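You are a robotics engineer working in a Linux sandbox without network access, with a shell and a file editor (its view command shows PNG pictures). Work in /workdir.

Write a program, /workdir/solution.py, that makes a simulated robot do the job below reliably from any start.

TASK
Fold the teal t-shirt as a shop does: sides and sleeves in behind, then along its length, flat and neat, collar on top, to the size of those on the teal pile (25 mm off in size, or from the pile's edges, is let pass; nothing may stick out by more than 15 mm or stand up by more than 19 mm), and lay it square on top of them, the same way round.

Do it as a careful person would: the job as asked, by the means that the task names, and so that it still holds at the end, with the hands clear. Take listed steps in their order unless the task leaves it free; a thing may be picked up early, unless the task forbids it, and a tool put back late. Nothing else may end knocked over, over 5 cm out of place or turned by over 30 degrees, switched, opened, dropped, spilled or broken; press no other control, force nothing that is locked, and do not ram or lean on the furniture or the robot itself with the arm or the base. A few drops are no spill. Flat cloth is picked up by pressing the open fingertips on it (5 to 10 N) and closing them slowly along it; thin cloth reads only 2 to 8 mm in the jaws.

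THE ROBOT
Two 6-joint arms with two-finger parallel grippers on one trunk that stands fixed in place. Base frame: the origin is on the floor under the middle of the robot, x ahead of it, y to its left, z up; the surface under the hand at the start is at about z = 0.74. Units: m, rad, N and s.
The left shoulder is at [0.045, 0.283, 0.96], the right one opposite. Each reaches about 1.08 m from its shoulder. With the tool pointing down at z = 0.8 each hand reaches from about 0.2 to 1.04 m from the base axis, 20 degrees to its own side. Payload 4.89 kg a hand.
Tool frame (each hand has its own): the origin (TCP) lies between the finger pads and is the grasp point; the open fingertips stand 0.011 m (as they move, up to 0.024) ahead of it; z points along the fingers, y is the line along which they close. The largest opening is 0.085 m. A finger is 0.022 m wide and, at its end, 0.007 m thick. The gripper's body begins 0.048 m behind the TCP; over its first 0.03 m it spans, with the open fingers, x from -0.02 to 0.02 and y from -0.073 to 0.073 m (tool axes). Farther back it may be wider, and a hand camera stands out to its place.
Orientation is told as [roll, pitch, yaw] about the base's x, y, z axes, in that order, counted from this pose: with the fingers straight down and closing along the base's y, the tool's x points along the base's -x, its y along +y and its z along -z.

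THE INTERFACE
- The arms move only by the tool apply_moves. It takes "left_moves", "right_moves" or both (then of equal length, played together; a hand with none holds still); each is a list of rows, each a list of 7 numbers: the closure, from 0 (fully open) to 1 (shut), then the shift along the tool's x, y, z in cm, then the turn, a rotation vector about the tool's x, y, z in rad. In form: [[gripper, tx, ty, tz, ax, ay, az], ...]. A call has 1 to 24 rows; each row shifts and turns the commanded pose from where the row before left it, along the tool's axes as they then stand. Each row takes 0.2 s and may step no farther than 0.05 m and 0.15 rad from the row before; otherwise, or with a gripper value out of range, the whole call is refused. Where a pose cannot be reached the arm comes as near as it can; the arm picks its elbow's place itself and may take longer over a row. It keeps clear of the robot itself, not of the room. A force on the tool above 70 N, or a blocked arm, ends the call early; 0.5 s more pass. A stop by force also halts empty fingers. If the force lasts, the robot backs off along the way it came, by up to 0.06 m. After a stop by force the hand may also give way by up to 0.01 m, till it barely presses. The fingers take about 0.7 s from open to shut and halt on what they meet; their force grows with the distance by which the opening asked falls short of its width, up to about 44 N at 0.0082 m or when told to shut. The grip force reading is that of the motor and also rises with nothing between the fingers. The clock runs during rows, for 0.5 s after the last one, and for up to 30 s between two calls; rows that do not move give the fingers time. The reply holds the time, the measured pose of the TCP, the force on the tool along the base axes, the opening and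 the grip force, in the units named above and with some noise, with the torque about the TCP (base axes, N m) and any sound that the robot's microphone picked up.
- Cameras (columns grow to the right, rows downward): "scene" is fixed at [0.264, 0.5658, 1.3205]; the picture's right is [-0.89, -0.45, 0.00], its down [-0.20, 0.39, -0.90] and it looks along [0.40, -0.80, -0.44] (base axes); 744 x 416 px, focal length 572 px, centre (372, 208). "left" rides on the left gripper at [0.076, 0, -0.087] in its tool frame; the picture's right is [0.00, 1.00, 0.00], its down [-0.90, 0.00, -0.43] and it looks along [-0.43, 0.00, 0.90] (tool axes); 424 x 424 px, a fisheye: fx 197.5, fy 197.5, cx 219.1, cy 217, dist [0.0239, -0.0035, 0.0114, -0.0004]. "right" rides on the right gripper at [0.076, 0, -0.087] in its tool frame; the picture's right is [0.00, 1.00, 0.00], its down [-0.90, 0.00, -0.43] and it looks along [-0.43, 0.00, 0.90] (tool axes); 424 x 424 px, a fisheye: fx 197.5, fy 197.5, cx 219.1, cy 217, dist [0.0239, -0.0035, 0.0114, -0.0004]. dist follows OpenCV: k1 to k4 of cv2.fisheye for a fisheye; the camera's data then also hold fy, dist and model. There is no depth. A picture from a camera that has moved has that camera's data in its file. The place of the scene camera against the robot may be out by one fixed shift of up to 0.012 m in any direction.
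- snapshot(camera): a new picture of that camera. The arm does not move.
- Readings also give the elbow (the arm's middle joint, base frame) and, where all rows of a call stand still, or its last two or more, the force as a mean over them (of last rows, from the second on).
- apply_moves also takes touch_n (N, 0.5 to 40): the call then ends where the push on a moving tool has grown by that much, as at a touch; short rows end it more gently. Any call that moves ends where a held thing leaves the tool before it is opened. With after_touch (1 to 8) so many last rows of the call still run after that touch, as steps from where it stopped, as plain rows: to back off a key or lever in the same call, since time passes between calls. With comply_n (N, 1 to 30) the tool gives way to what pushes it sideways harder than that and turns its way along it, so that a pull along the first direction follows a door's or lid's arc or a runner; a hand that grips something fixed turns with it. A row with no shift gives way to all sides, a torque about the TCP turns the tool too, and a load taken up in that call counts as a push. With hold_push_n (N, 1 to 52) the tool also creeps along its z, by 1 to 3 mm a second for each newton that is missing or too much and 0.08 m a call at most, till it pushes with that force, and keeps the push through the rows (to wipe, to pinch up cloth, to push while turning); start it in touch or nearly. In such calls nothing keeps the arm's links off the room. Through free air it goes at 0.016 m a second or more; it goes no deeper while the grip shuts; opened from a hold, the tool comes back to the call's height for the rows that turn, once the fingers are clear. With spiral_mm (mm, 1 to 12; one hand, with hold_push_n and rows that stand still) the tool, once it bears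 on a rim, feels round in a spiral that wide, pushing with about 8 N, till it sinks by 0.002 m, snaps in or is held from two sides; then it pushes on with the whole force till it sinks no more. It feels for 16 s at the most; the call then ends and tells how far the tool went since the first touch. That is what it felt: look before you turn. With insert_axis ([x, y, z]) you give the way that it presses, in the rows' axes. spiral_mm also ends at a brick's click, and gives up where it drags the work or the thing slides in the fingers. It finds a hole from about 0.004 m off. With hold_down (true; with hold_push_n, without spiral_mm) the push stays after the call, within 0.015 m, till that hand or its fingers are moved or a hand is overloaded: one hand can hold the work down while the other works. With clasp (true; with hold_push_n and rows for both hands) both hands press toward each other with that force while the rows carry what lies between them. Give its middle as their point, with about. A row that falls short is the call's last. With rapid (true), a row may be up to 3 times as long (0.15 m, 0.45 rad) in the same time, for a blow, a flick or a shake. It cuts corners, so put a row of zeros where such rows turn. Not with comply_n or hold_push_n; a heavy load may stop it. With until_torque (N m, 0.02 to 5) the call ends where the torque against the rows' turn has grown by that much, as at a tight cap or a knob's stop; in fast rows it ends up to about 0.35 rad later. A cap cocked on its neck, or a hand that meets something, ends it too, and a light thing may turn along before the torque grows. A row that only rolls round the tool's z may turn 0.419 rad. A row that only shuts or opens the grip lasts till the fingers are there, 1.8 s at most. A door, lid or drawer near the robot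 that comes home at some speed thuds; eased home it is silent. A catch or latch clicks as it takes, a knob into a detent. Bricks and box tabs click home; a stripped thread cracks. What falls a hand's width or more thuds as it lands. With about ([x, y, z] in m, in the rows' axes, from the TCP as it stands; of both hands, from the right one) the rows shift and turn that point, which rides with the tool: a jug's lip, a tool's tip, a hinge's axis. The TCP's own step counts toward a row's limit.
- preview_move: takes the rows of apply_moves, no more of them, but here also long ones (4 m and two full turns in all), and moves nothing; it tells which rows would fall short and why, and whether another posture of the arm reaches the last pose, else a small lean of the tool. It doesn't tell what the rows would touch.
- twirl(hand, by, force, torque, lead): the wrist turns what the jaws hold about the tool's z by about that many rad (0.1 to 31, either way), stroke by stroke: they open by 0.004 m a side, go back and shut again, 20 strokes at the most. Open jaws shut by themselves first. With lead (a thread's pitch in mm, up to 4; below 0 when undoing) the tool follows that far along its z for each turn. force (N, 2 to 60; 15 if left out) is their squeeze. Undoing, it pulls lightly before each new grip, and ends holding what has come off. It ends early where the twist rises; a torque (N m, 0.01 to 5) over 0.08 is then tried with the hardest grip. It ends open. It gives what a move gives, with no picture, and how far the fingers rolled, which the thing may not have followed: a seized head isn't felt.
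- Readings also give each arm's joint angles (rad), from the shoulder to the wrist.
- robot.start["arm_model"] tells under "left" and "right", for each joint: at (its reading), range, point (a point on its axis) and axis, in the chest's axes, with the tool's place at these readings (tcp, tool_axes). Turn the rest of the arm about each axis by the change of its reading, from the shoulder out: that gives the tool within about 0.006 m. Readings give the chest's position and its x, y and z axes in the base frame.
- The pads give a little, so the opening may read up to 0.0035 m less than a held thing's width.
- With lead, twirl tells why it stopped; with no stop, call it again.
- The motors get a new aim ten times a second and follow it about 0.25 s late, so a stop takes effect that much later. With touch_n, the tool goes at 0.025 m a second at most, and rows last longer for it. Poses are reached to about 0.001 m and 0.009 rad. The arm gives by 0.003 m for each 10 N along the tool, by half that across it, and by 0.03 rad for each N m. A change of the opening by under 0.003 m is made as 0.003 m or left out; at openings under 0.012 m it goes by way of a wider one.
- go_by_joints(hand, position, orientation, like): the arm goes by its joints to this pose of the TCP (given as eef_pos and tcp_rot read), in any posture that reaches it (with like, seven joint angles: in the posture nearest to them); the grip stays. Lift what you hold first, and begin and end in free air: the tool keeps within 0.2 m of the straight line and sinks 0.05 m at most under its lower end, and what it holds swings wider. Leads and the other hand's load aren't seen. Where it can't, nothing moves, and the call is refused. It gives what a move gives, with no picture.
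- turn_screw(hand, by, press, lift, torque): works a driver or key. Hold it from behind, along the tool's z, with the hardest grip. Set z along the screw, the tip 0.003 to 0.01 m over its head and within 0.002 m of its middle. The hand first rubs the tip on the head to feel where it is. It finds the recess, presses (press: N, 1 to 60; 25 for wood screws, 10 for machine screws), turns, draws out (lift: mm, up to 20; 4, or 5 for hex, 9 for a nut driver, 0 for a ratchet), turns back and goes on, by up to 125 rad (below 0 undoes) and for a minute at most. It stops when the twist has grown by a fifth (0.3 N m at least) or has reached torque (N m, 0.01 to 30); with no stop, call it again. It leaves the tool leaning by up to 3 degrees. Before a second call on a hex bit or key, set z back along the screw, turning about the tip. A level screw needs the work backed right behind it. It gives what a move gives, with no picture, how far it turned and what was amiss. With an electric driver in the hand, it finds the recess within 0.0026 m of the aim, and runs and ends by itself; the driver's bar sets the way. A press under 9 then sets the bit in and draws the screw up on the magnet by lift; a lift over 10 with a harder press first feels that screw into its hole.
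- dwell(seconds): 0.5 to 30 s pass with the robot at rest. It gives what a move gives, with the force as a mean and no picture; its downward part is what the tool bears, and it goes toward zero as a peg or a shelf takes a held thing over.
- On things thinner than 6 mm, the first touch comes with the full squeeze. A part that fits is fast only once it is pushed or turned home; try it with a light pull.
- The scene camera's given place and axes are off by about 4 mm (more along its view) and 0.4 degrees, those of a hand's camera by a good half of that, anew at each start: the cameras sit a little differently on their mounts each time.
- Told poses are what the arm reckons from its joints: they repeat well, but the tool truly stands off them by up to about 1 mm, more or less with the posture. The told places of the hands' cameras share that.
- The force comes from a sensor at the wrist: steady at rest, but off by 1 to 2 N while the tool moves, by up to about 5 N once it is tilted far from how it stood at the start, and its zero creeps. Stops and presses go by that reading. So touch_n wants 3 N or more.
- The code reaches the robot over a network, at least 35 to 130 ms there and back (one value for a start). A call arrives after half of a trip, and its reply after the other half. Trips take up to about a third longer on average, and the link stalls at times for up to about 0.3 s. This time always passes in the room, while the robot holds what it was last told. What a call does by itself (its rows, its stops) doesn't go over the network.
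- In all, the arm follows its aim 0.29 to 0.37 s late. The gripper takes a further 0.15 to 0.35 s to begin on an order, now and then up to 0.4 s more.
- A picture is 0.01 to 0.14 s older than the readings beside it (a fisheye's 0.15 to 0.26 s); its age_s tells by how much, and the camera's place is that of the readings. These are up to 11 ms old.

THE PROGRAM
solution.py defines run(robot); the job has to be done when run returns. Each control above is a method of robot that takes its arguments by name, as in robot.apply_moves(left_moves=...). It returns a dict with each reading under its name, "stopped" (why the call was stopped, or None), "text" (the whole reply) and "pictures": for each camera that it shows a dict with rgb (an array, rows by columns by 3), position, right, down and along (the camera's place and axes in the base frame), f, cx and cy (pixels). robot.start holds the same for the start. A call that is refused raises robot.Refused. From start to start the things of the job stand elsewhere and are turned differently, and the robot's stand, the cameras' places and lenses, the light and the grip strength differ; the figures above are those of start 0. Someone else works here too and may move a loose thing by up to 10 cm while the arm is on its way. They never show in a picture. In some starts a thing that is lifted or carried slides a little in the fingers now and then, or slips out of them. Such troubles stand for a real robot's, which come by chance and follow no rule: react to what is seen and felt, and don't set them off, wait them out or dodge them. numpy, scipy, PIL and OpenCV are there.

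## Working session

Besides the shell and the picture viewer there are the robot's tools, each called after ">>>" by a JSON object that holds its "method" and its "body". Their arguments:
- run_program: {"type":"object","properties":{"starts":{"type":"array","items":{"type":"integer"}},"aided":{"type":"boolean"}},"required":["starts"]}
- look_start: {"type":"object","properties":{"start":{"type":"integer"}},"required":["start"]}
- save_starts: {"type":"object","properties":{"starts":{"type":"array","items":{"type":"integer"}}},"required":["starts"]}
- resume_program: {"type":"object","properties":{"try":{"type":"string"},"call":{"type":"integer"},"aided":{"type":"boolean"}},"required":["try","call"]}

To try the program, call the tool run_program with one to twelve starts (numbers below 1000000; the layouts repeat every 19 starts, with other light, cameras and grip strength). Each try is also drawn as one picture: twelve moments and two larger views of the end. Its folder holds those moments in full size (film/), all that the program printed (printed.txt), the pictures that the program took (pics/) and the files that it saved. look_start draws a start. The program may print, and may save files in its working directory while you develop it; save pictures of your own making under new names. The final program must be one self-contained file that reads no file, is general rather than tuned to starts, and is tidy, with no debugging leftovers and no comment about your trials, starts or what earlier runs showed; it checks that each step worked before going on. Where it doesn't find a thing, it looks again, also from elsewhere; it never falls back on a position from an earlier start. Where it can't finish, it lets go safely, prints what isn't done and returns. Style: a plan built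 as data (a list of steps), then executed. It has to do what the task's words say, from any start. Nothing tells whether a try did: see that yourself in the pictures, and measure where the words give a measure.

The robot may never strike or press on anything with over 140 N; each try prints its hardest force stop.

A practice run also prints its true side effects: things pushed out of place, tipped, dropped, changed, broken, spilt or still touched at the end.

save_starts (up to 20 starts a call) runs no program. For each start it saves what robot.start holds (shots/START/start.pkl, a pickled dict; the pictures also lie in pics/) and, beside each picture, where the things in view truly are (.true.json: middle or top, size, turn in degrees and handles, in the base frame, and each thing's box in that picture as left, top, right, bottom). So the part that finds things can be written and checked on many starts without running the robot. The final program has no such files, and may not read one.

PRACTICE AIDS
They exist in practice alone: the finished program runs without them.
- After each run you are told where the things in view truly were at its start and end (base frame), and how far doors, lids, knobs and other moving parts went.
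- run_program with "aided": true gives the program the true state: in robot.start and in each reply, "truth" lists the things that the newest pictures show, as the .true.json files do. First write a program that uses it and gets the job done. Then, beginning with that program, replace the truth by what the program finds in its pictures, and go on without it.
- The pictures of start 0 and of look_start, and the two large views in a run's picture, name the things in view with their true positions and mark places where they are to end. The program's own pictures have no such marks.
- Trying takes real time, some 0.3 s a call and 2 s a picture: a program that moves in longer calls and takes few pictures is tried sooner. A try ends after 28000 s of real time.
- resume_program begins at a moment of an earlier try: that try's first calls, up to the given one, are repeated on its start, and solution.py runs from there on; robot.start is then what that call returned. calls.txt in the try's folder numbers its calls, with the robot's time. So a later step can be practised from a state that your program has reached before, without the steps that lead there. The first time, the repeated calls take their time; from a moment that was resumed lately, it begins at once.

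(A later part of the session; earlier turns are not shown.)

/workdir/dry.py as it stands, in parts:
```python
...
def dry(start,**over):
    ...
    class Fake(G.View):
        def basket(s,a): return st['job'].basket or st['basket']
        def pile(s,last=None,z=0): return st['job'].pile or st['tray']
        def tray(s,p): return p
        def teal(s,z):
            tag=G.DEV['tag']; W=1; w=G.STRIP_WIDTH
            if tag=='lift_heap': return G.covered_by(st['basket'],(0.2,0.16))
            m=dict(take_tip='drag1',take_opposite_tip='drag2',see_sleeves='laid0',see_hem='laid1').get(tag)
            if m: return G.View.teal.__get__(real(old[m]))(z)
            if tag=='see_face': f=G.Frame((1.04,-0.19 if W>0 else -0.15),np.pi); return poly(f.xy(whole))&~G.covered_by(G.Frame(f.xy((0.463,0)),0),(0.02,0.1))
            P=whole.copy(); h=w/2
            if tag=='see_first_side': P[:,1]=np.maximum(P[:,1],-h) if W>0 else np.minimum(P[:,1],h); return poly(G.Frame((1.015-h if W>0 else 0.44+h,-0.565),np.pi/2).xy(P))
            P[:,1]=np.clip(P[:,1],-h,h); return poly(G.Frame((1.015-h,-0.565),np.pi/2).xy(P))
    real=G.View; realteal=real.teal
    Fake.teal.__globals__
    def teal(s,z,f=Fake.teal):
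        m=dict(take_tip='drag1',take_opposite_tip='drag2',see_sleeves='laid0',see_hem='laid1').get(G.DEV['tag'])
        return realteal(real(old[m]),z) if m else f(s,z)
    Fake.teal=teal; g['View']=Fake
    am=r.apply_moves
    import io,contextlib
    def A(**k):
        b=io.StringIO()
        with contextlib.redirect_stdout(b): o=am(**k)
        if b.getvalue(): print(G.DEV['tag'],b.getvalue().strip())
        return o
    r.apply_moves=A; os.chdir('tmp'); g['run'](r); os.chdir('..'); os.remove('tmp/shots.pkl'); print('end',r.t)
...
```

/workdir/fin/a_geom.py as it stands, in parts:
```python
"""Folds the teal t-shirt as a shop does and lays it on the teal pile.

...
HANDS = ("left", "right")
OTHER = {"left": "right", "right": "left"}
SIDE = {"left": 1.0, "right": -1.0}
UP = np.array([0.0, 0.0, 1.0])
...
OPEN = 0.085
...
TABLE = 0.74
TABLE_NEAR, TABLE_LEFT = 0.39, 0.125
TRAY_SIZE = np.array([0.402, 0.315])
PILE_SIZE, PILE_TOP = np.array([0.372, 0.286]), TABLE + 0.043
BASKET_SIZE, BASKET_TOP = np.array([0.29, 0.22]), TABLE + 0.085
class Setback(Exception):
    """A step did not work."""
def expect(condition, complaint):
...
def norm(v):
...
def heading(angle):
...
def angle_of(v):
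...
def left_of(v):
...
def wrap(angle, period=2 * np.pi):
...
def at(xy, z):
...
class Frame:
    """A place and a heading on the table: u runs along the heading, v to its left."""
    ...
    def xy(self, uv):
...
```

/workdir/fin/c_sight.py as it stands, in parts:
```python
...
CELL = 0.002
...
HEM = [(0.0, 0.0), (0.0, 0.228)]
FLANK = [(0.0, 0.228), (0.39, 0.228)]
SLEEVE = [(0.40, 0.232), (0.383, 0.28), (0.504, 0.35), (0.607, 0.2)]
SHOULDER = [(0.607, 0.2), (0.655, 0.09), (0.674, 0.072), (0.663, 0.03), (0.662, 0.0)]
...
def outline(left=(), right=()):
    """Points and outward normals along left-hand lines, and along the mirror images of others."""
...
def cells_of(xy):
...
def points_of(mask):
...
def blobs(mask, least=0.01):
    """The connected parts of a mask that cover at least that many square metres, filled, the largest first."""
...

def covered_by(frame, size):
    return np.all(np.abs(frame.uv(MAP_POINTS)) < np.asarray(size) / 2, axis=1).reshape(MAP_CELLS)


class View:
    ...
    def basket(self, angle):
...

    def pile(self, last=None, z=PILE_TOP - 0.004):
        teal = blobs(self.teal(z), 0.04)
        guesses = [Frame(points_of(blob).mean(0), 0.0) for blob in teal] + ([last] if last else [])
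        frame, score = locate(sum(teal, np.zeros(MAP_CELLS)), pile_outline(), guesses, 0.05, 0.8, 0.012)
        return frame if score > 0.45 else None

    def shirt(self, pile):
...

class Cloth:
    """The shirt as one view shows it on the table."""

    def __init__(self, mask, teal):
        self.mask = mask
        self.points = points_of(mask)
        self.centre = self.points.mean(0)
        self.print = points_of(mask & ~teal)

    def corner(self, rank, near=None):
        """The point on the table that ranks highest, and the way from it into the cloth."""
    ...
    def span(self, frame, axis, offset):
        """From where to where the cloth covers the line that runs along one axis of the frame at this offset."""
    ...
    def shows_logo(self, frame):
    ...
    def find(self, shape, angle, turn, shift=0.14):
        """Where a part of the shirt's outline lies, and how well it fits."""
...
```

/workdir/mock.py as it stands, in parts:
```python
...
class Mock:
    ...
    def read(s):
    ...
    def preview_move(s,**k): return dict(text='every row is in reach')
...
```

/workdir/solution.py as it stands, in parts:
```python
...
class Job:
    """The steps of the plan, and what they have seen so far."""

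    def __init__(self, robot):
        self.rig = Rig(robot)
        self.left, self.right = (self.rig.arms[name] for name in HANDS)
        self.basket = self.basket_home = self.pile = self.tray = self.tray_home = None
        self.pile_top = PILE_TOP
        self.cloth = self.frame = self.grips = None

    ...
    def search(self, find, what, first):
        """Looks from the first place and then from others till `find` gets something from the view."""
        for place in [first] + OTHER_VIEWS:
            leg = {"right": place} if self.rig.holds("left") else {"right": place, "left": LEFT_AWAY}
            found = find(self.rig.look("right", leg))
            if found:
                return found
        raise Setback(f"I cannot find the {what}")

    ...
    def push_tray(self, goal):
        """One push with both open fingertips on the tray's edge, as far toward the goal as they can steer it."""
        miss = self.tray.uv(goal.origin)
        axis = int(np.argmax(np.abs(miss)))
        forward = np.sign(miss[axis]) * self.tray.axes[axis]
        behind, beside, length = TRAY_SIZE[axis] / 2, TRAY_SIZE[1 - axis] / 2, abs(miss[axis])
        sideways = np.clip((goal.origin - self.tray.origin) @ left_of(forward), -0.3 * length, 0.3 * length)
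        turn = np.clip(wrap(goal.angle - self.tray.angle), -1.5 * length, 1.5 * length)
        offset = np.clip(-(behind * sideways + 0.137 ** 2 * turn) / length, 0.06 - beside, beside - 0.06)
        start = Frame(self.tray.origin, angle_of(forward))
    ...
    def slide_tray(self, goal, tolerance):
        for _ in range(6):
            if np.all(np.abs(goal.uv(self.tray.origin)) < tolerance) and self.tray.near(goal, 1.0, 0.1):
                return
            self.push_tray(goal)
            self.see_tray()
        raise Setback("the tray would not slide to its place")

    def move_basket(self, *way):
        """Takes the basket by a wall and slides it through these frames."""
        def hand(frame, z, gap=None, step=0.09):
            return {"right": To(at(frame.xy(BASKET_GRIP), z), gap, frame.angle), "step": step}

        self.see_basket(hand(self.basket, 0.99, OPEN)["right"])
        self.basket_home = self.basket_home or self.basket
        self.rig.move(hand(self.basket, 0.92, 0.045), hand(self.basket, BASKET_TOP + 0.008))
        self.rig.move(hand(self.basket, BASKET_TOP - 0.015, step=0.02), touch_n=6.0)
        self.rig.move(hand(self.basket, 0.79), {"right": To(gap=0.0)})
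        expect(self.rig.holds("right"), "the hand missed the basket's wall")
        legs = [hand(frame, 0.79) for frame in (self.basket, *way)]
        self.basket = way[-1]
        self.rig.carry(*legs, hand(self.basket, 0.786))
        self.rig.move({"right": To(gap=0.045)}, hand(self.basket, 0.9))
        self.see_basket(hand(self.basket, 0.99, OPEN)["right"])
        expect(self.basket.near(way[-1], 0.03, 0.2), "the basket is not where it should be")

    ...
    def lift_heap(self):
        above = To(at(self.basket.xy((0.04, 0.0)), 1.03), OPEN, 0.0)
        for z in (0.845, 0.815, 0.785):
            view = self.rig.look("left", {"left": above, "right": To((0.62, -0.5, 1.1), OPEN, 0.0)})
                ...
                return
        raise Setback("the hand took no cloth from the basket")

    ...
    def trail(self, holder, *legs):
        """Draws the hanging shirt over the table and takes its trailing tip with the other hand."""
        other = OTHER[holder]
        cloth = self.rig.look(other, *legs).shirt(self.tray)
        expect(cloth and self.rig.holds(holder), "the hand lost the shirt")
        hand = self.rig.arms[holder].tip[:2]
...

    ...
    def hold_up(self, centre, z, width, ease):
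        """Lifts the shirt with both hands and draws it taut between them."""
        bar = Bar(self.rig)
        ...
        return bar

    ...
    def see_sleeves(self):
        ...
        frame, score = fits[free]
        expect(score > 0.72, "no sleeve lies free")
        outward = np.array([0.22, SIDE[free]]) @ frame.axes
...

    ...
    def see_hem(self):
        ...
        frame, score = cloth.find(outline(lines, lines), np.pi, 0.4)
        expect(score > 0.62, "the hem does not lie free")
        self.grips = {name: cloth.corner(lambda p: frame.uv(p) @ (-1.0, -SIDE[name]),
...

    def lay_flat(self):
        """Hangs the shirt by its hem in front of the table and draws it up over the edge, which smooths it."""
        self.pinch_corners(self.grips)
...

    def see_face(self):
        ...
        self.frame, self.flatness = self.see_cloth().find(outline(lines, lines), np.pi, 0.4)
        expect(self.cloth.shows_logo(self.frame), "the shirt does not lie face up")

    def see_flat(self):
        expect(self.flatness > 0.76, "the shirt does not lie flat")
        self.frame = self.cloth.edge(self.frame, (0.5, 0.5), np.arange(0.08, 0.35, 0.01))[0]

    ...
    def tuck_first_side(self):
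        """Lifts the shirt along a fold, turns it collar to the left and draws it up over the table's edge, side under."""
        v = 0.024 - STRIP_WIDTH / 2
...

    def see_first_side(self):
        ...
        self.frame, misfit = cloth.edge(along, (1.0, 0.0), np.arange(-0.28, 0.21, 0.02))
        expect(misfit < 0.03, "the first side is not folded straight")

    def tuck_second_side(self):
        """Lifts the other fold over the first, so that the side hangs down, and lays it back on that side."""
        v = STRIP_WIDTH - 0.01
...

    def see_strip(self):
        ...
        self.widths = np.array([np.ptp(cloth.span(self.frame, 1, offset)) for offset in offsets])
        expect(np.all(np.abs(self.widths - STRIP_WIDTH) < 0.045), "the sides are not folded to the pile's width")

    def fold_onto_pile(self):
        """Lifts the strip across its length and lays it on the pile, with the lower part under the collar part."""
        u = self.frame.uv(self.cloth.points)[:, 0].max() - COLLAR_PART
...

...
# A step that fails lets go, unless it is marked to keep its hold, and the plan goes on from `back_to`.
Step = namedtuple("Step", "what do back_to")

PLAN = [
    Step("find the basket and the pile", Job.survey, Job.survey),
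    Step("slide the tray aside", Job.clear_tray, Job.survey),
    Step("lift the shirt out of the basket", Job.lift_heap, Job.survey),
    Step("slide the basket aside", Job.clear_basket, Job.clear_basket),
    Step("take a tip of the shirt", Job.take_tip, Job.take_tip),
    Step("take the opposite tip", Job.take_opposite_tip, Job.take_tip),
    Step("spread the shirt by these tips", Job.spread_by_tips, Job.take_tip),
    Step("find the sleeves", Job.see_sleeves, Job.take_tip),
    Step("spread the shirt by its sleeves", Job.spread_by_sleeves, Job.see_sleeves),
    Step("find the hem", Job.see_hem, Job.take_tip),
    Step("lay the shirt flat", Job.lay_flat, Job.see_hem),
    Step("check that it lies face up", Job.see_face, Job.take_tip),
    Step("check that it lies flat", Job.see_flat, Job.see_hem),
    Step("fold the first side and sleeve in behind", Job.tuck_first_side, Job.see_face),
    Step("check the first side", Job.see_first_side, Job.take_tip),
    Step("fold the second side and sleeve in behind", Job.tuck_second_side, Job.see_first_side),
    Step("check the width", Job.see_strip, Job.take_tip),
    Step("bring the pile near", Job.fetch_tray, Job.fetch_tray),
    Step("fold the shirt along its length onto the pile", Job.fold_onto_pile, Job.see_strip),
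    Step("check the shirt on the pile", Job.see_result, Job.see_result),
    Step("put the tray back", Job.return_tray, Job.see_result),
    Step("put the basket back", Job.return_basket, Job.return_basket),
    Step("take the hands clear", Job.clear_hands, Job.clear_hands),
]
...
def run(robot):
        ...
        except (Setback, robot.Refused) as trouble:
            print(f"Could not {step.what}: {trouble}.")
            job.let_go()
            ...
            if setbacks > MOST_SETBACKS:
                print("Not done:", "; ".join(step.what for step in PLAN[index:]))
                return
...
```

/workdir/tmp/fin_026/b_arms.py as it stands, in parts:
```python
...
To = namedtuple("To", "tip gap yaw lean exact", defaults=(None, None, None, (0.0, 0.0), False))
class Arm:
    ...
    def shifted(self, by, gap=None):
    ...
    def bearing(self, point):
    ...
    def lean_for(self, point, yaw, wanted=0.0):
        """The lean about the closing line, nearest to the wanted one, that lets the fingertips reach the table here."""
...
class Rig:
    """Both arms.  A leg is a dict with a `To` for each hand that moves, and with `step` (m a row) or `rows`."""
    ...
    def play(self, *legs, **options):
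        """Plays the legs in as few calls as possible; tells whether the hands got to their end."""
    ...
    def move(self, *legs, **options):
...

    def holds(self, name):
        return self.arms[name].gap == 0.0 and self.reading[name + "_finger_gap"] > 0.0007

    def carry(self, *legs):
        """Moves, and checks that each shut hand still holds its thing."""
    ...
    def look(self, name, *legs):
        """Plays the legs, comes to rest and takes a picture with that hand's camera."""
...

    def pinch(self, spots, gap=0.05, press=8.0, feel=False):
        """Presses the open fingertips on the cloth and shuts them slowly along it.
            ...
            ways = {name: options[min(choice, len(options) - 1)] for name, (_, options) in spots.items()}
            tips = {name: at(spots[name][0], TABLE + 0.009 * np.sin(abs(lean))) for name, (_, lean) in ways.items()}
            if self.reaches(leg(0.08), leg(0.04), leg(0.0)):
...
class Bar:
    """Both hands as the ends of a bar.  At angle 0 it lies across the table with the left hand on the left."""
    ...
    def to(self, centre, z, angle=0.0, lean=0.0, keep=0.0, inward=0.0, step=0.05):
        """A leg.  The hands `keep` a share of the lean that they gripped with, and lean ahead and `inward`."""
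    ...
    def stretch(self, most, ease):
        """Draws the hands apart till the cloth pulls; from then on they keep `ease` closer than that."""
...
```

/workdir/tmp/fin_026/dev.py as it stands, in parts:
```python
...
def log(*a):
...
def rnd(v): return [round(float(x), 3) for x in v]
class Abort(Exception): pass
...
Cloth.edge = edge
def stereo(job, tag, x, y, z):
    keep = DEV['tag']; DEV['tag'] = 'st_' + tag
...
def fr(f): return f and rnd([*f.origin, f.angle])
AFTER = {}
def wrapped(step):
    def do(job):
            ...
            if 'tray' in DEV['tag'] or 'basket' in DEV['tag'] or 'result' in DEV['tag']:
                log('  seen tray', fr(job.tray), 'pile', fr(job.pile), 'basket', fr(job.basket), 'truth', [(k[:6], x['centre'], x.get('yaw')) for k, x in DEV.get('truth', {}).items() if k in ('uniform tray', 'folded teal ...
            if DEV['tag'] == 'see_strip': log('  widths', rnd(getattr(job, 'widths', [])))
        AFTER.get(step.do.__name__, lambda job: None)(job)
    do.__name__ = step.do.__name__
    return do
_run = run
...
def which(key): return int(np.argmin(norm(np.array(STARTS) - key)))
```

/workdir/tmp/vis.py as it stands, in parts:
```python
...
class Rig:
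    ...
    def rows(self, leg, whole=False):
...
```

```bash
cd /workdir && cat > fin/d_job.py <<'E'
# ---------------------------------------------------------------- the job

STRIP_WIDTH = 0.262
COLLAR_PART = 0.372
TRAY_ASIDE = Frame((0.517, -0.86), 0.0)
BASKET_GRIP = (-0.05, -0.108)
BASKET_TURNED = Frame((1.018, -0.45), -np.pi / 2)
BASKET_ASIDE = Frame((1.018, -0.78), -np.pi / 2)
LEFT_AWAY = To((0.5, 0.4, 1.09), OPEN, 0.0)
RIGHT_AWAY = To((0.62, -0.5, 1.1), OPEN, 0.0)
OVER_TABLE = To((0.68, -0.2, 1.23), OPEN, 0.0, (0.15, 0.0), True)
OVER_STRIP = To((0.86, -0.22, 1.17), OPEN, 0.0)
OTHER_VIEWS = [To((0.62, y, 1.2), OPEN, 0.0) for y in (-0.45, -0.75, -0.1)]
MOST_FOLDS = 3

DRAG = 0.15
INSETS = (0.055, 0.07)
GAP = 0.08
TENSION = 0.005


class Job:
    """The steps of the plan, and what they have seen so far."""

    def __init__(self, robot):
        self.rig = Rig(robot)
        self.left, self.right = (self.rig.arms[name] for name in HANDS)
        self.basket = self.basket_home = self.pile = self.pile_home = None
        self.cloth = self.frame = self.grips = None
        self.face_up = self.on_pile = False
        self.folds = 0

    @property
    def pile_top(self):
        return PILE_TOP + 0.025 * self.on_pile

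    @property
    def tray_is_aside(self):
        return self.pile.near(TRAY_ASIDE, 0.05, 0.2)

    @property
    def basket_is_aside(self):
        return self.basket.near(BASKET_ASIDE, 0.05, 0.25)

    # ------------------------------------------------------------ looking

    def search(self, find, what, first):
        """Looks from the first place and then from others till `find` gets something from the view."""
        for place in [first] + OTHER_VIEWS:
            leg = {"right": place} if self.rig.holds("left") else {"right": place, "left": LEFT_AWAY}
            found = find(self.rig.look("right", leg))
            if found:
                return found
        raise Setback(f"I cannot find the {what}")

    def see_pile(self):
        above = To(at(self.pile.origin + (0.1, 0.0), 1.12), OPEN, 0.0) if self.pile else OTHER_VIEWS[1]
        self.pile = self.search(lambda view: view.pile(self.pile, self.pile_top), "teal pile", above)

    def see_basket(self, place):
        angle = self.basket.angle if self.basket else 0.0
        self.basket = self.search(lambda view: view.basket(angle), "basket", place)

    def see_cloth(self, place=OVER_TABLE):
        self.cloth = self.search(lambda view: view.shirt(self.pile), "shirt", place)
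        return self.cloth

    def survey(self):
        self.see_basket(OTHER_VIEWS[0])
        self.see_pile()

    # ------------------------------------------------------------ tray and basket

    def push_tray(self, goal):
        """One push with both open fingertips on the tray's edge, as far toward the goal as they can steer it."""
        miss = self.pile.uv(goal.origin)
        axis = int(np.argmax(np.abs(miss)))
        forward = np.sign(miss[axis]) * self.pile.axes[axis]
        behind, beside, length = TRAY_SIZE[axis] / 2, TRAY_SIZE[1 - axis] / 2, abs(miss[axis])
        sideways = np.clip((goal.origin - self.pile.origin) @ left_of(forward), -0.3 * length, 0.3 * length)
        turn = np.clip(wrap(goal.angle - self.pile.angle), -1.5 * length, 1.5 * length)
        offset = np.clip(-(behind * sideways + 0.137 ** 2 * turn) / length, 0.06 - beside, beside - 0.06)
        start = Frame(self.pile.origin, angle_of(forward))
        end = Frame(start.xy((length, sideways)), start.angle + turn)
        yaw = start.angle if abs(start.angle) < 2.3 else wrap(start.angle + np.pi)

        def hand(frame, back, z):
            tip, turned = at(frame.xy((-behind - back, offset)), z), yaw + frame.angle - start.angle
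            lean = self.right.lean_for(tip, turned, 0.15 * np.cos(yaw - start.angle))
            return {"right": To(tip, OPEN, turned, lean * heading(turned), z < 0.84)}

        if self.pile_home is None:
            pile = self.rig.look("right", hand(start, 0.04, 0.92)).pile(self.pile, self.pile_top)
            if pile and not pile.near(self.pile, 0.025, 0.15):
                return
        self.rig.move(hand(start, 0.04, 0.92), hand(start, 0.04, self.pile_top + 0.01) | {"step": 0.07})
        if self.rig.play(hand(start, 0.04, TABLE + 0.004) | {"step": 0.02}, touch_n=6.0):
            self.rig.play(hand(start, 0.011, TABLE + 0.004), hand(end, 0.011, TABLE + 0.004) | {"step": 0.035})
            self.pile_home = self.pile_home or self.pile
            self.pile = Frame(end.origin, self.pile.angle + turn)
        back = at(-0.012 * heading(end.angle), 0.0)
        self.rig.move({"right": self.right.shifted(back)}, {"right": self.right.shifted(back + 0.15 * UP)})

    def slide_tray(self, goal, tolerance):
        for _ in range(6):
            if np.all(np.abs(goal.uv(self.pile.origin)) < tolerance) and self.pile.near(goal, 1.0, 0.12):
                return
            self.push_tray(goal)
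            self.see_pile()
        raise Setback("the tray would not slide to its place")

    def move_basket(self, *way):
        """Takes the basket by a wall and slides it through these frames."""
        def hand(frame, z, gap=None, step=0.09):
            return {"right": To(at(frame.xy(BASKET_GRIP), z), gap, frame.angle), "step": step}

        self.see_basket(hand(self.basket, 0.99, OPEN)["right"])
        self.rig.move(hand(self.basket, 0.92, 0.045), hand(self.basket, BASKET_TOP + 0.008))
        self.rig.move(hand(self.basket, BASKET_TOP - 0.015, step=0.02), touch_n=6.0)
        self.rig.move(hand(self.basket, 0.79), {"right": To(gap=0.0)})
        expect(self.rig.holds("right"), "the hand missed the basket's wall")
        self.basket_home = self.basket_home or self.basket
        legs = [hand(frame, 0.79) for frame in (self.basket, *way)]
        self.basket = way[-1]
        self.rig.move(*legs, hand(self.basket, 0.786))
        self.rig.move({"right": To(gap=0.045)}, hand(self.basket, 0.9))
        self.see_basket(hand(self.basket, 0.99, OPEN)["right"])
        expect(self.basket.near(way[-1], 0.03, 0.2), "the basket is not where it should be")

    def clear_tray(self):
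        self.slide_tray(TRAY_ASIDE, (0.013, 0.025))

    def clear_basket(self):
        if not self.basket_is_aside:
            self.move_basket(*([] if self.basket.near(BASKET_ASIDE, 0.2, 0.5) else [BASKET_TURNED]), BASKET_ASIDE)

    def fetch_tray(self):
        self.see_pile()
        nearest = self.cloth.points[:, 0].min() - TRAY_SIZE[0] / 2
        if self.tray_is_aside and self.pile.origin[0] > nearest - 0.012:
            self.slide_tray(Frame((nearest - 0.025, self.pile.origin[1]), 0.0), (0.012, 0.05))
        self.slide_tray(Frame((min(nearest - 0.02, 0.535), -0.06), 0.0), (0.04, 0.04))

    def return_tray(self):
        self.see_pile()
        self.slide_tray(self.pile_home, (0.02, 0.02))

    def return_basket(self):
        self.move_basket(*([BASKET_TURNED] if self.basket.near(BASKET_ASIDE, 0.2, 0.5) else []), self.basket_home)

    # ------------------------------------------------------------ from the heap to the flat shirt

    def grab_from_basket(self):
        """Takes a handful from the top of the heap; tells whether the shirt was in the basket."""
        for z in (0.845, 0.815, 0.785):
            above = To(at(self.basket.xy((0.04, 0.0)), 1.03), OPEN, 0.0)
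            view = self.rig.look("left", {"left": above, "right": RIGHT_AWAY})
            self.basket = view.basket(self.basket.angle) or self.basket
            inside = interior(view.teal(0.85) & covered_by(self.basket, BASKET_SIZE - 0.04))
            if not len(inside):
                return False
            point = inside[np.argmin(norm(inside - self.basket.xy((-0.043, 0.012))))]
            self.rig.move({"left": To(at(point, 0.95))}, {"left": To(at(point, z)), "step": 0.05},
                          {"left": To(gap=0.0)})
            if self.rig.holds("left"):
                return True
        raise Setback("the hand took no cloth from the basket")

    def grab_from_table(self):
        """Pinches the shirt where it was left: beside the pile, or else on it."""
        cloth = self.rig.look("right", {"right": OVER_TABLE, "left": LEFT_AWAY}).shirt(self.pile)
        if cloth or not self.folds:
            inside = interior((cloth or self.see_cloth()).mask & covered_by(Frame((0.75, -0.3), 0.0), (0.7, 0.8)))
            expect(len(inside), "the shirt lies out of reach")
            point, floor = inside[np.argmin(norm(inside - (0.6, -0.05)))], TABLE
        else:
            point, floor = self.pile.xy((0.03, 0.0)), PILE_TOP
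        self.rig.move({"right": RIGHT_AWAY, "left": To(at(point, 1.0))})
        self.rig.pinch({"left": (point, [self.left.level(point, (0.0, 1.0))])}, floor=floor, feel=True)

    def lift_shirt(self):
        """Hangs the shirt from the left hand, unless it lies on a table that is already clear."""
        if not self.rig.holds("left"):
            if self.tray_is_aside and self.basket_is_aside:
                return
            if self.basket_is_aside or not self.grab_from_basket():
                self.grab_from_table()
        tip = self.left.tip
        self.face_up = self.on_pile = False
        self.rig.carry({"left": To(at(tip, max(tip[2], 1.08)))}, {"left": To((0.58, 0.0, 1.48), yaw=0.0)},
                       {"left": To((0.56, 0.1 if self.tray_is_aside else 0.45, 1.48))})

    def pinch_corners(self, corners):
        self.rig.pinch({name: (point + 0.013 * inward, [self.rig.arms[name].level(point, inward)])
                        for name, (point, inward) in corners.items()}, feel=len(corners) == 1)

    def trail(self, holder, *legs):
        """Draws the hanging shirt over the table and takes its trailing tip with the other hand."""
        other = OTHER[holder]
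        cloth = self.rig.look(other, *legs).shirt(self.pile)
        expect(cloth and self.rig.holds(holder), "the hand lost the shirt")
        hand = self.rig.arms[holder].tip[:2]
        self.pinch_corners({other: cloth.corner(lambda p: norm(p - hand) * ((p[:, 1] - hand[1]) * SIDE[other] > 0.05))})

    def take_tip(self):
        """Of a lying shirt, takes a tip from which it will come to lie face up."""
        if self.rig.holds("left"):
            self.trail("left", {"left": To((0.6, -0.3, 1.33)), "right": To((0.68, -0.65, 1.09), OPEN, 0.0)},
                       {"left": To((0.6, 0.15, 0.856)), "step": 0.09}, {"right": To((0.68, -0.3, 1.04))})
        else:
            side = (-0.3, -1.0) if self.face_up else (0.0, 1.0)
            self.pinch_corners({"right": self.see_cloth().corner(lambda p: p @ side - (norm(p - self.right.base[:2]) > 1))})
        self.face_up = False

    def take_opposite_tip(self):
        tip = self.right.tip
        self.rig.move({"left": To(gap=OPEN), "right": To(at(tip, 0.78))})
        self.trail("right", {"left": To((0.55, 0.35, 1.04), OPEN, 0.0), "right": To(at(tip, 1.08), yaw=0.3)},
                   {"right": To((0.62, -0.08, 1.555))}, {"right": To(), "rows": 2},
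                   {"right": To((0.6, -0.6, 1.03)), "step": 0.09}, {"left": To((0.68, -0.02, 1.04))})

    def hold_up(self, centre, z, width, ease):
        """Lifts the shirt with both hands and draws it taut between them."""
        bar = Bar(self.rig)
        bar.width, bar.twist = min(bar.width, width), dict.fromkeys(HANDS, 0.0)
        self.rig.carry({name: To(arm.tip + 0.1 * UP) for name, arm in self.rig.arms.items()},
                       bar.to(centre, z, step=0.13))
        bar.stretch(width + 0.13 - bar.width, ease)
        return bar

    def spread(self, width):
        bar = self.hold_up((0.62, -0.26), 1.34, width, 0.015)
        self.rig.carry(bar.to((0.955, -0.26), 1.32, step=0.13), bar.to((0.44, -0.26), 0.766, step=0.09))
        self.rig.let_go()

    def spread_by_tips(self):
        self.spread(0.62)

    def see_sleeves(self):
        cloth = self.see_cloth()
        fits = {name: cloth.find(outline(**{name: [SLEEVE, SHOULDER], OTHER[name]: [SHOULDER]}), -0.65 * SIDE[name], 0.45)
                for name in HANDS}
        free = max(HANDS, key=lambda name: fits[name][1])
        frame, score = fits[free]
        expect(score > 0.72, "no sleeve lies free")
        outward = np.array([0.22, SIDE[free]]) @ frame.axes
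        self.grips = {free: cloth.corner(lambda p: p @ outward, frame.xy(np.multiply(SLEEVE[2], (1.0, SIDE[free])))),
                      OTHER[free]: cloth.corner(lambda p: p @ (-0.3, -SIDE[free]))}

    def spread_by_sleeves(self):
        self.pinch_corners(self.grips)
        self.spread(0.58)

    def see_hem(self):
        cloth = self.see_cloth()
        lines = [HEM, [HEM[1], (0.25, HEM[1][1])]]
        frame, score = cloth.find(outline(lines, lines), np.pi, 0.4)
        expect(score > 0.62, "the hem does not lie free")
        self.grips = {name: cloth.corner(lambda p: frame.uv(p) @ (-1.0, -SIDE[name]),
                                         frame.xy((0.0, -SIDE[name] * HEM[1][1]))) for name in HANDS}

    def lay_flat(self):
        """Hangs the shirt by its hem in front of the table and draws it up over the edge, which smooths it."""
        self.pinch_corners(self.grips)
        bar = self.hold_up((0.6, -0.19), 1.42, 0.41, 0.02)
        self.rig.carry(*(bar.to((x, -0.19), z, step=step) for x, z, step in
                         ((0.34, 1.41, 0.1), (0.35, 1.08, 0.1), (0.6, 0.88, 0.07), (0.93, 0.78, 0.07), (1.025, 0.756, 0.05))))
        self.rig.let_go()

    def see_flat(self):
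        lines = [HEM, FLANK, SHOULDER]
        frame, score = self.see_cloth().find(outline(lines, lines), np.pi, 0.4)
        self.face_up = self.cloth.shows_logo(frame)
        expect(self.face_up, "the shirt does not lie face up")
        expect(score > 0.76, "the shirt does not lie flat")
        self.frame = self.cloth.edge(frame, (0.5, 0.5), np.arange(0.08, 0.35, 0.01))[0]

    # ------------------------------------------------------------ folding

    def tuck_first_side(self):
        """Lifts the shirt along a fold, turns it collar to the left and draws it up over the table's edge, side under."""
        v_hem, v_shoulder = np.array([0.014, 0.024]) - STRIP_WIDTH / 2
        far = self.frame.xy((self.cloth.span(self.frame, 0, v_hem)[0] + 0.02, v_hem))
        near = self.frame.xy((self.cloth.span(self.frame, 0, v_shoulder)[1] - 0.016, v_shoulder))
        near[0] = max(near[0], TABLE_NEAR + 0.008)
        across = wrap(self.frame.angle - np.pi / 2)
        self.rig.pinch({"right": (far, [self.right.level(far, self.frame.axes[1])]),
                        "left": (near, [(across, -lean) for lean in (0.3, 0.45, 0.6)])}, gap=0.045)
        bar, y = Bar(self.rig), -0.225
        self.rig.carry(bar.to(bar.centre, 0.79, bar.angle, keep=1.0, step=0.03),
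                       bar.to((0.68, -0.12), 0.93, 1.42, keep=1.0), bar.to((0.66, -0.2), 1.1, 1.1, keep=1.0, step=0.07),
                       bar.to((0.6, -0.22), 1.25, 0.7, keep=0.5, step=0.07), bar.to((0.44, y), 1.28, 0.1, step=0.08),
                       *(bar.to((x, y), z, step=step) for x, z, step in
                         ((0.345, 1.27, 0.08), (0.35, 1.04, 0.08), (0.6, 0.9, 0.07), (0.96, 0.79, 0.06), (1.003, 0.757, 0.02))))
        self.rig.let_go()

    def see_first_side(self):
        cloth = self.see_cloth(OVER_STRIP)
        along = Frame((0.0, cloth.centre[1]), np.pi / 2)
        self.frame, misfit = cloth.edge(along, (1.0, 0.0), np.arange(-0.28, 0.21, 0.02))
        expect(misfit < 0.025 and self.frame.near(Frame((1.01, cloth.centre[1]), np.pi / 2), 0.06, 0.15),
               "the first side is not folded straight")

    def tuck_second_side(self):
        """Lifts the other fold over the first, so that the side hangs down, and lays it back on that side."""
        v = STRIP_WIDTH - 0.01
        hem, shoulder = self.cloth.span(self.frame, 0, v)
        angle = self.frame.angle - np.pi / 2
        self.rig.pinch({"left": (self.frame.xy((shoulder - 0.018, v)), [(angle - np.pi / 2, 0.0)]),
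                        "right": (self.frame.xy((hem + 0.02, v)), [(angle + np.pi / 2, 0.0)])}, gap=0.045)
        bar = Bar(self.rig)
        line, width, legs = Frame(bar.centre, bar.angle), bar.width, []
        for ahead, z, lean, taut, step in ((0.02, 0.78, 0.0, 0.01, 0.03), (0.19, 0.96, 0.0, 0.02, 0.05),
                                           (0.21, 0.98, 0.0, 0.02, 0.05), (0.19, 0.96, 0.0, 0.02, 0.05),
                                           (0.02, 0.785, 0.2, 0.02, 0.04), (-0.005, 0.757, 0.35, 0.008, 0.02)):
            bar.width = width + taut
            legs.append(bar.to(line.xy((ahead, 0.0)), z, line.angle, lean, step=step))
        self.rig.carry(*legs)
        self.rig.let_go()

    def see_strip(self):
        cloth = self.see_cloth(OVER_STRIP)
        offsets = np.arange(-0.26, 0.27, 0.02)
        self.frame = cloth.edge(Frame(cloth.centre, np.pi / 2), (0.5, 0.5), offsets)[0]
        widths = np.array([np.ptp(cloth.span(self.frame, 1, offset)) for offset in offsets])
        expect(np.all(np.abs(widths - STRIP_WIDTH) < 0.028), "the sides are not folded to the pile's width")

    def pinch_across(self):
        """Pinches the strip through both tucked sides, so that they stay in when it hangs."""
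        u = self.frame.uv(self.cloth.points)[:, 0].max() - COLLAR_PART
        edges = np.array(self.cloth.span(self.frame, 1, u))
        for share in (1.0, 0.85):
            if self.rig.holds("left"):
                self.rig.let_go()
            far, near = (self.frame.xy((u, v)) for v in edges + share * np.multiply(INSETS, (1.0, -1.0)))
            yaw = min(self.frame.angle + np.pi / 2, self.right.bearing(far) + 2.85)
            ways = [(way, self.left.lean_for(near, way, 0.45)) for way in (-0.15, -0.3, -0.45, -0.6, -0.75)]
            if share == 1.0:
                self.rig.move({"right": To(at(far, 0.98), GAP, np.pi / 2)})
            self.rig.pinch({"right": (far, [(yaw, self.right.lean_for(far, yaw))]), "left": (near, ways)}, GAP, 10.0)
            if all(self.rig.holds(name, 0.005) for name in HANDS):
                return

    def pile_legs(self, bar):
        pile, edge, v = self.pile, PILE_SIZE[0] / 2, (INSETS[0] - INSETS[1]) / 2
        lifting = [bar.to(bar.centre, 0.8, bar.angle, keep=1.0, step=0.03),
                   bar.to(bar.centre + (-0.01, 0.02), 1.0, bar.angle - 0.1, keep=1.0),
                   bar.to(bar.centre + (-0.01, 0.06), 1.15, bar.angle - 0.4, keep=1.0),
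                   bar.to(pile.xy((edge + 0.15, -0.06)), 1.15, 0.55, keep=1.0, inward=0.05),
                   bar.to(pile.xy((edge + DRAG, v)), 1.15, pile.angle, keep=1.0, inward=0.1)]
        path = ((DRAG / 2 - 0.08, 1.03, 0.04), (-0.27, 0.86, 0.04), (0.005 + GAP / 2 - 2 * edge, PILE_TOP + 0.022, 0.025))
        return lifting + [bar.to(pile.xy((edge + ahead, v)), z, pile.angle, keep=1.0, inward=0.1, step=step)
                          for ahead, z, step in path]

    def fold_onto_pile(self):
        """Lifts the strip across its length and lays it on the pile, with the lower part under the collar part."""
        self.pinch_across()
        self.folds += 1
        bar = Bar(self.rig)
        bar.width += TENSION
        self.rig.carry(*self.pile_legs(bar))
        self.rig.let_go(at(-0.03 * self.pile.axes[0], 0.008))
        self.on_pile = True

    def see_result(self):
        """Measures the folded shirt against the pile: its edges, its size, and how far it stands up."""
        views = [self.rig.look("right", {"left": LEFT_AWAY, "right": To(at(self.pile.xy(uv), 1.08), OPEN, 0.0)})
                 for uv in ((0.03, -0.08), (0.09, 0.0), (0.03, 0.08))]
        faults = faults_of(views, self.pile)
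        expect(not faults or self.folds >= MOST_FOLDS, " and ".join(faults))
        if faults:
            print("Not done: the shirt lies on the pile, but", " and ".join(faults))

    # ------------------------------------------------------------ ending

    def let_go(self, keep_hanging=False):
        """Puts down what the hands hold and lifts them clear; a shirt that hangs from the left hand may be kept."""
        rig = self.rig
        hanging = next((name for name in HANDS if rig.holds(name) and rig.arms[name].tip[2] > 0.9), None)
        for name in HANDS:
            if name != hanging:
                tip = rig.arms[name].tip
                rig.play({name: To(gap=0.045)}, {name: To(at(tip, max(tip[2], 0.95))), "step": 0.05})
        if hanging:
            rig.play({"right": RIGHT_AWAY} if hanging == "left" else {"left": LEFT_AWAY})
        if hanging == "right" or hanging and not keep_hanging:
            x = 0.65 if self.tray_is_aside else 0.8
            rig.play({hanging: To((0.6, -0.15, 1.5), yaw=0.0)}, {hanging: To((x, -0.15, 1.35))},
                     {hanging: To((x, -0.15, 0.83)), "step": 0.08})
            rig.play({hanging: To(gap=OPEN)}, {hanging: To((x, -0.15, 1.0))})

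    def clear_hands(self):
        self.rig.move({"left": LEFT_AWAY, "right": OTHER_VIEWS[0]})


# ---------------------------------------------------------------- the plan

# When a step fails, the hands let go and the plan goes on from the step `back_to`.
Step = namedtuple("Step", "what do back_to")

PLAN = [
    Step("find the basket and the pile", Job.survey, Job.survey),
    Step("slide the tray aside", Job.clear_tray, Job.survey),
    Step("lift the shirt", Job.lift_shirt, Job.survey),
    Step("keep the tray aside", Job.clear_tray, Job.lift_shirt),
    Step("slide the basket aside", Job.clear_basket, Job.lift_shirt),
    Step("take a tip of the shirt", Job.take_tip, Job.lift_shirt),
    Step("take the opposite tip", Job.take_opposite_tip, Job.lift_shirt),
    Step("spread the shirt by these tips", Job.spread_by_tips, Job.lift_shirt),
    Step("find the sleeves", Job.see_sleeves, Job.lift_shirt),
    Step("spread the shirt by its sleeves", Job.spread_by_sleeves, Job.see_sleeves),
    Step("find the hem", Job.see_hem, Job.lift_shirt),
    Step("lay the shirt flat", Job.lay_flat, Job.see_hem),
    Step("make sure that it lies flat and face up", Job.see_flat, Job.lift_shirt),
    Step("fold the first side and sleeve in behind", Job.tuck_first_side, Job.see_flat),
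    Step("make sure of the first side", Job.see_first_side, Job.lift_shirt),
    Step("fold the second side and sleeve in behind", Job.tuck_second_side, Job.see_first_side),
    Step("make sure of the width", Job.see_strip, Job.lift_shirt),
    Step("bring the pile near", Job.fetch_tray, Job.see_strip),
    Step("fold the shirt along its length onto the pile", Job.fold_onto_pile, Job.see_strip),
    Step("make sure that it lies neat and square on the pile", Job.see_result, Job.lift_shirt),
    Step("put the tray back", Job.return_tray, Job.return_tray),
    Step("put the basket back", Job.return_basket, Job.return_basket),
    Step("take the hands clear", Job.clear_hands, Job.clear_hands),
]
MOST_SETBACKS = 10


def run(robot):
    job = Job(robot)
    order = [step.do for step in PLAN]
    index = setbacks = 0
    while index < len(PLAN):
        step = PLAN[index]
        try:
            step.do(job)
            index += 1
        except (Setback, robot.Refused) as trouble:
            print(f"Could not {step.what}: {trouble}.")
            setbacks += 1
            job.let_go(keep_hanging=setbacks <= MOST_SETBACKS)
            if setbacks > MOST_SETBACKS:
                print("Not done:", "; ".join(step.what for step in PLAN[index:]))
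                return
            index = order.index(Job.lift_shirt if job.rig.holds("left") else step.back_to)
E
python3 - <<'E'
s=open('/workdir/fin/c_sight.py').read()
s=s.replace('''def covered_by(frame''','''def interior(mask):
    return points_of(cv2.distanceTransform(mask.astype(np.uint8), cv2.DIST_L2, 5) * CELL > 0.025)


def covered_by(frame''')
s=s.replace('''    def pile(self, last=None, z=PILE_TOP - 0.004):
        teal = blobs(self.teal(z), 0.04)''','''    def pile(self, last, top):
        teal = blobs(self.teal(top - 0.004), 0.04)''')
s=s.replace('''class Cloth:''','''def faults_of(views, pile):
    """What is amiss with the shirt on the pile, by three views from above, the second from over its middle."""
    teal = [blob for blob in blobs(views[1].teal(PILE_TOP + 0.015)) if blob[tuple(cells_of(pile.origin))]]
    uv, heights = relief(views, pile)
    if not teal or (heights > 0.01).sum() < 10000:
        return ["it is not seen there"]
    outer = pile.uv(points_of(teal[0]))
    beyond = np.array([-outer.min(0), outer.max(0)]) - PILE_SIZE / 2
    short = PILE_SIZE / 2 - np.percentile(uv[heights > 0.01], (1, 99), axis=0) * [[-1.0], [1.0]] - 0.011
    short[1, 0] -= 0.025
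    level, top = np.percentile(heights, (50, 99))
    checks = [(beyond.max() < 0.022 and short.max() < 0.022, "an edge is off the pile's edge"),
              (beyond.sum(0).max() < 0.023 and short.sum(0).max() < 0.023, "its size is not the pile's"),
              (top - level < 0.017, "a part stands up")]
    return [fault for fine, fault in checks if not fine]


class Cloth:''')
open('/workdir/fin/c_sight.py','w').write(s)
s=open('/workdir/fin/b_arms.py').read()
s=s.replace('''    def holds(self, name):
        return self.arms[name].gap == 0.0 and self.reading[name + "_finger_gap"] > 0.0007''','''    def holds(self, name, thickness=0.0007):
        return self.arms[name].gap == 0.0 and self.reading[name + "_finger_gap"] > thickness''')
s=s.replace("def pinch(self, spots, gap=0.05, press=8.0, feel=False):","def pinch(self, spots, gap=0.05, press=8.0, floor=TABLE, feel=False):")
s=s.replace("at(spots[name][0], TABLE + 0.009 * np.sin(abs(lean)))","at(spots[name][0], floor + 0.009 * np.sin(abs(lean)))")
open('/workdir/fin/b_arms.py','w').write(s)
s=open('/workdir/fin/dev.py').read()
s=s.replace("log('  seen tray', fr(job.tray), 'pile'","log('  seen pile'")
s=s.replace("            if DEV['tag'] == 'see_strip': log('  widths', rnd(getattr(job, 'widths', [])))\n","""            if DEV['tag'] == 'see_strip':
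                try: log('  widths', rnd([np.ptp(job.cloth.span(job.frame, 1, o)) for o in np.arange(-0.26, 0.27, 0.04)]))
                except Exception: pass
""")
s=s.replace("def stereo(job","""_relief = relief
def relief(views, pile):
    uv, h = _relief(views, pile); log('  relief', rnd(np.percentile(h, [50, 95, 99]))); return uv, h
def stereo(job""")
open('/workdir/fin/dev.py','w').write(s)
E
cat > fin/x1.py <<'E'
def pats(job):
    rig, pile = job.rig, job.pile
    for side in (1, -1):
        legs = []
        for u in (-0.135, -0.045, 0.045, 0.12):
            p = pile.xy((u, side * 0.122)); y = pile.angle - side * np.pi / 2
            legs += [dict(right=To(at(p, 0.85), 0.04, y)), dict(right=To(at(p, PILE_TOP + 0.011), 0.04, y), step=0.03), dict(right=To(), rows=2), dict(right=To(at(p, 0.85), 0.04, y))]
        rig.play(dict(right=To(at(pile.xy((-0.135, side * 0.122)), 0.9), 0.04, y)), *legs)
    p = pile.xy((0.07, 0.0))
    rig.play(dict(right=To(at(p, 0.87), 0.04, pile.angle)), dict(right=To(at(p, PILE_TOP + 0.013), 0.04, pile.angle), step=0.03), dict(right=To(), rows=2), dict(right=To(at(p, 0.87), 0.04, pile.angle)))
def configure(robot, key):
    global MOST_FOLDS
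    k = which(key)
    v = [dict(), dict(INSETS=(0.05, 0.065)), dict(INSETS=(0.06, 0.072)), dict(INSETS=(0.05, 0.07), TENSION=0.011), dict(GAP=0.07, DRAG=0.08), dict(GAP=0.085, STRIP_WIDTH=0.27)][k % 6]
    globals().update(v); log('variant', k, v); MOST_FOLDS = 1; DEV['limit'] = 400
    def home(job):
        stereo(job, 'home', job.pile.origin[0] + 0.06, job.pile.origin[1], 1.08); pats(job)
        stereo(job, 'pat', job.pile.origin[0] + 0.06, job.pile.origin[1], 1.08)
    AFTER['return_tray'] = home
    if k % 6 == 4:
        def again(job):
            def stop(job): raise Abort
            AFTER['take_tip'] = stop; raise Setback('forced')
        AFTER['see_result'] = again
E
sed -i "s/        def pile(s,last=None,z=0): return st\['job'\].pile or st\['tray'\]/        def pile(s,last=None,z=0): return st['job'].pile or st['tray']/; s/if tag=='lift_heap'/if tag=='lift_shirt' and st['job'].folds: return np.zeros(G.MAP_CELLS,bool)\n            if tag=='lift_shirt'/; s/if tag=='see_face'/if tag=='see_flat'/; s/-0.565/-0.55/g; s/    am=r.apply_moves/    g['faults_of']=lambda *a:[]\n    am=r.apply_moves/" dry.py
./mk x1 && python3 dry.py 6 10 11 2>&1 | cut -c1-250
```

```text
== start 6
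fold_onto_pile t 141.6  [] 0 near 0.143 (5, ((0.82), (-0.25), (0.83)), ((0.96), (-0.25), (0.83)))
fold_onto_pile t 143.7  [] 0 near 0.143 (0, ((0.82), (-0.25), (0.75)), ((0.96), (-0.25), (0.75)))
fold_onto_pile t 144.6  [] 0 near 0.149 (0, ((0.81), (-0.25), (0.76)), ((0.96), (-0.25), (0.76)))
fold_onto_pile t 145.9  [] 0 near 0.149 (0, ((0.81), (-0.25), (0.76)), ((0.96), (-0.25), (0.76)))
fold_onto_pile t 147.6  [] 0 near 0.155 (0, ((0.81), (-0.25), (0.83)), ((0.97), (-0.25), (0.83)))
fold_onto_pile t 149.7  [] 0 near 0.161 (0, ((0.81), (-0.25), (0.75)), ((0.97), (-0.25), (0.75)))
fold_onto_pile t 155.2  [] 0 near 0.122 (8, ((0.79), (-0.2), (1.06)), ((0.95), (-0.23), (1.06)))
fold_onto_pile t 157.9  [] 0 near 0.175 (9, ((0.39), (0.03), (0.82)), ((0.39), (-0.15), (0.83)))
fold_onto_pile t 158.8  [] 0 near 0.175 (0, ((0.39), (0.03), (0.82)), ((0.39), (-0.15), (0.83)))
fold_onto_pile t 160.3  [] 0 near 0.175 (1, ((0.36), (0.03), (0.83)), ((0.36), (-0.15), (0.84)))
end 216.1000000000001
== start 10
fold_onto_pile t 141.8  [] 0 near 0.145 (5, ((0.81), (-0.25), (0.84)), ((0.96), (-0.25), (0.84)))
fold_onto_pile t 143.7  [] 0 near 0.145 (1, ((0.81), (-0.25), (0.76)), ((0.96), (-0.25), (0.75)))
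fold_onto_pile t 144.6  [] 0 near 0.149 (0, ((0.81), (-0.25), (0.76)), ((0.96), (-0.25), (0.76)))
fold_onto_pile t 145.9  [] 0 near 0.149 (0, ((0.81), (-0.25), (0.76)), ((0.96), (-0.25), (0.76)))
fold_onto_pile t 147.6  [] 0 near 0.156 (0, ((0.8), (-0.25), (0.84)), ((0.97), (-0.25), (0.84)))
fold_onto_pile t 149.5  [] 0 near 0.162 (0, ((0.8), (-0.25), (0.76)), ((0.97), (-0.25), (0.75)))
fold_onto_pile t 155.0  [] 0 near 0.122 (8, ((0.79), (-0.2), (1.06)), ((0.95), (-0.23), (1.06)))
fold_onto_pile t 157.9  [] 0 near 0.175 (9, ((0.4), (0.03), (0.84)), ((0.4), (-0.15), (0.84)))
fold_onto_pile t 158.8  [] 0 near 0.175 (0, ((0.39), (0.03), (0.82)), ((0.39), (-0.15), (0.83)))
fold_onto_pile t 160.3  [] 0 near 0.175 (1, ((0.36), (0.03), (0.83)), ((0.36), (-0.15), (0.84)))
Could not make sure that it lies neat and square on the pile: forced.
aborted
end 199.10000000000005
== start 11
fold_onto_pile t 141.4  [] 0 near 0.149 (5, ((0.81), (-0.25), (0.83)), ((0.96), (-0.25), (0.83)))
fold_onto_pile t 143.7  [] 0 near 0.150 (0, ((0.81), (-0.25), (0.75)), ((0.96), (-0.25), (0.75)))
fold_onto_pile t 144.6  [] 0 near 0.156 (0, ((0.8), (-0.25), (0.76)), ((0.96), (-0.25), (0.76)))
fold_onto_pile t 145.9  [] 0 near 0.156 (0, ((0.8), (-0.25), (0.76)), ((0.96), (-0.25), (0.76)))
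fold_onto_pile t 147.6  [] 0 near 0.152 (0, ((0.8), (-0.25), (0.83)), ((0.97), (-0.25), (0.83)))
fold_onto_pile t 149.9  [] 0 near 0.159 (0, ((0.8), (-0.25), (0.75)), ((0.97), (-0.25), (0.75)))
fold_onto_pile t 155.4  [] 0 near 0.129 (8, ((0.78), (-0.2), (1.06)), ((0.95), (-0.23), (1.06)))
fold_onto_pile t 158.1  [] 0 near 0.182 (9, ((0.39), (0.03), (0.83)), ((0.38), (-0.15), (0.83)))
fold_onto_pile t 159.0  [] 0 near 0.182 (0, ((0.39), (0.03), (0.83)), ((0.38), (-0.15), (0.83)))
fold_onto_pile t 160.5  [] 0 near 0.182 (1, ((0.36), (0.03), (0.83)), ((0.35), (-0.15), (0.84)))
end 215.90000000000018
```

```bash
cd /workdir && cat > fin/x2.py <<'E'
def configure(robot, key):
    job = Job(robot); rig = job.rig; job.pile = Frame((0.52, -0.06), 0.)
    rig.move(dict(left=To((0.6, 0.2, 1.1), 0.08), right=To((0.93, -0.3, 1.0), 0.08, np.pi / 2)))
    def pre(*legs):
        kept = {name: dict(vars(arm)) for name, arm in rig.arms.items()}
        parts = [rig.rows(leg, whole=True) for leg in legs]
        for name, arm in rig.arms.items(): vars(arm).update(kept[name])
        t = robot.preview_move(**{name + "_moves": [part[name][0] for part in parts] for name in HANDS})['text']
        return 'ok' if 'fall short' not in t else t.replace('\n', ' ')[:130]
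    for x, y, D, a in ((0.81, -0.25, 0.137, 0.), (0.83, -0.275, 0.137, 0.), (0.81, -0.275, 0.15, -0.05), (0.83, -0.25, 0.12, 0.05), (0.82, -0.265, 0.122, -0.05), (0.80, -0.24, 0.15, 0.05)):
        near = np.array([x, y]); far = near + D * heading(a); yaw = min(np.pi + a, job.right.bearing(far) + 2.85); rl = job.right.lean_for(far, yaw)
        for ly in (-0.15, -0.3, -0.45, -0.6, -0.75):
            ll = job.left.lean_for(near, ly, 0.45)
            leg = lambda z, g=0.08: dict(left=To(at(near, z), g, ly, ll * heading(ly), z < 0.8), right=To(at(far, z), g, yaw, rl * heading(yaw), z < 0.8))
            r = pre(leg(0.82), leg(0.78), leg(0.743)); log(x, y, D, a, ly, ll, rl, r)
            if r == 'ok':
                kept = {name: dict(vars(arm)) for name, arm in rig.arms.items()}; rig.rows(leg(0.743, 0.)); bar = Bar(rig)
                for name, arm in rig.arms.items(): vars(arm).update(kept[name])
                L = job.pile_legs(bar); end = [bar.to((0.335, -0.06), 0.813, keep=1., inward=0.1), bar.to((0.335, -0.06), 0.87, keep=1., inward=0.1)]
                log('    ', pre(leg(0.82), leg(0.743, 0.), *L, *end))
                break
    DEV['limit'] = -1
E
./mk x2
```

```text
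(no output)
```

>>> {"method": "run_program", "body": {"starts": [26], "aided": true}}

```text
start 26: the program ran to its end; ended at 3 s after 13 calls; force stops 0; side effects: none; picture: runs/027_start26/film.png
truly, at the start (base frame, m): teal t-shirt middle [0.545, -0.04, 0.788], its own corners (two of the hem, then the upper outer ends) [[0.558, -0.133, 0.748], [0.525, -0.03, 0.746], [0.679, -0.112, 0.756], [0.489, -0.112, 0.745]], the middle of its top edge [0.571, 0.073, 0.748], 12% lying open; laundry basket middle [0.567, -0.03, 0.782], turned -87.0 degrees
truly, at the end (base frame, m): teal t-shirt middle [0.545, -0.04, 0.788], its own corners (two of the hem, then the upper outer ends) [[0.558, -0.133, 0.748], [0.525, -0.03, 0.746], [0.679, -0.112, 0.756], [0.489, -0.112, 0.745]], the middle of its top edge [0.571, 0.073, 0.748], 12% lying open; laundry basket middle [0.567, -0.03, 0.782], turned -87.0 degrees
aborted
```

```bash
cd /workdir && cat runs/027_start26/log.txt | cut -c1-220
```

```text
[2]   2.4 dt 2.4 ('l', [0.6, 0.2, 1.1], [0.1, 0.3, 0.1], 0.0805) ('r', [0.93, -0.3, 1.0], [0.5, 0.2, 0.0], 0.0805) 
[2] 0.81 -0.25 0.137 0.0 -0.15 0.5 0.0 ok
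[3]      ok
[3] 0.83 -0.275 0.137 0.0 -0.15 0.8 -0.05 ok
[4]      ok
[4] 0.81 -0.275 0.15 -0.05 -0.15 0.65 0.0 ok
[5]      ok
[5] 0.83 -0.25 0.12 0.05 -0.15 0.6000000000000001 0.0 ok
[6]      ok
[6] 0.82 -0.265 0.122 -0.05 -0.15 0.65 0.0 ok
[7]      ok
[7] 0.8 -0.24 0.15 0.05 -0.15 0.45 0.0 ok
[7]      ok
[7] STEP survey 0.0
[7] ABORT
```

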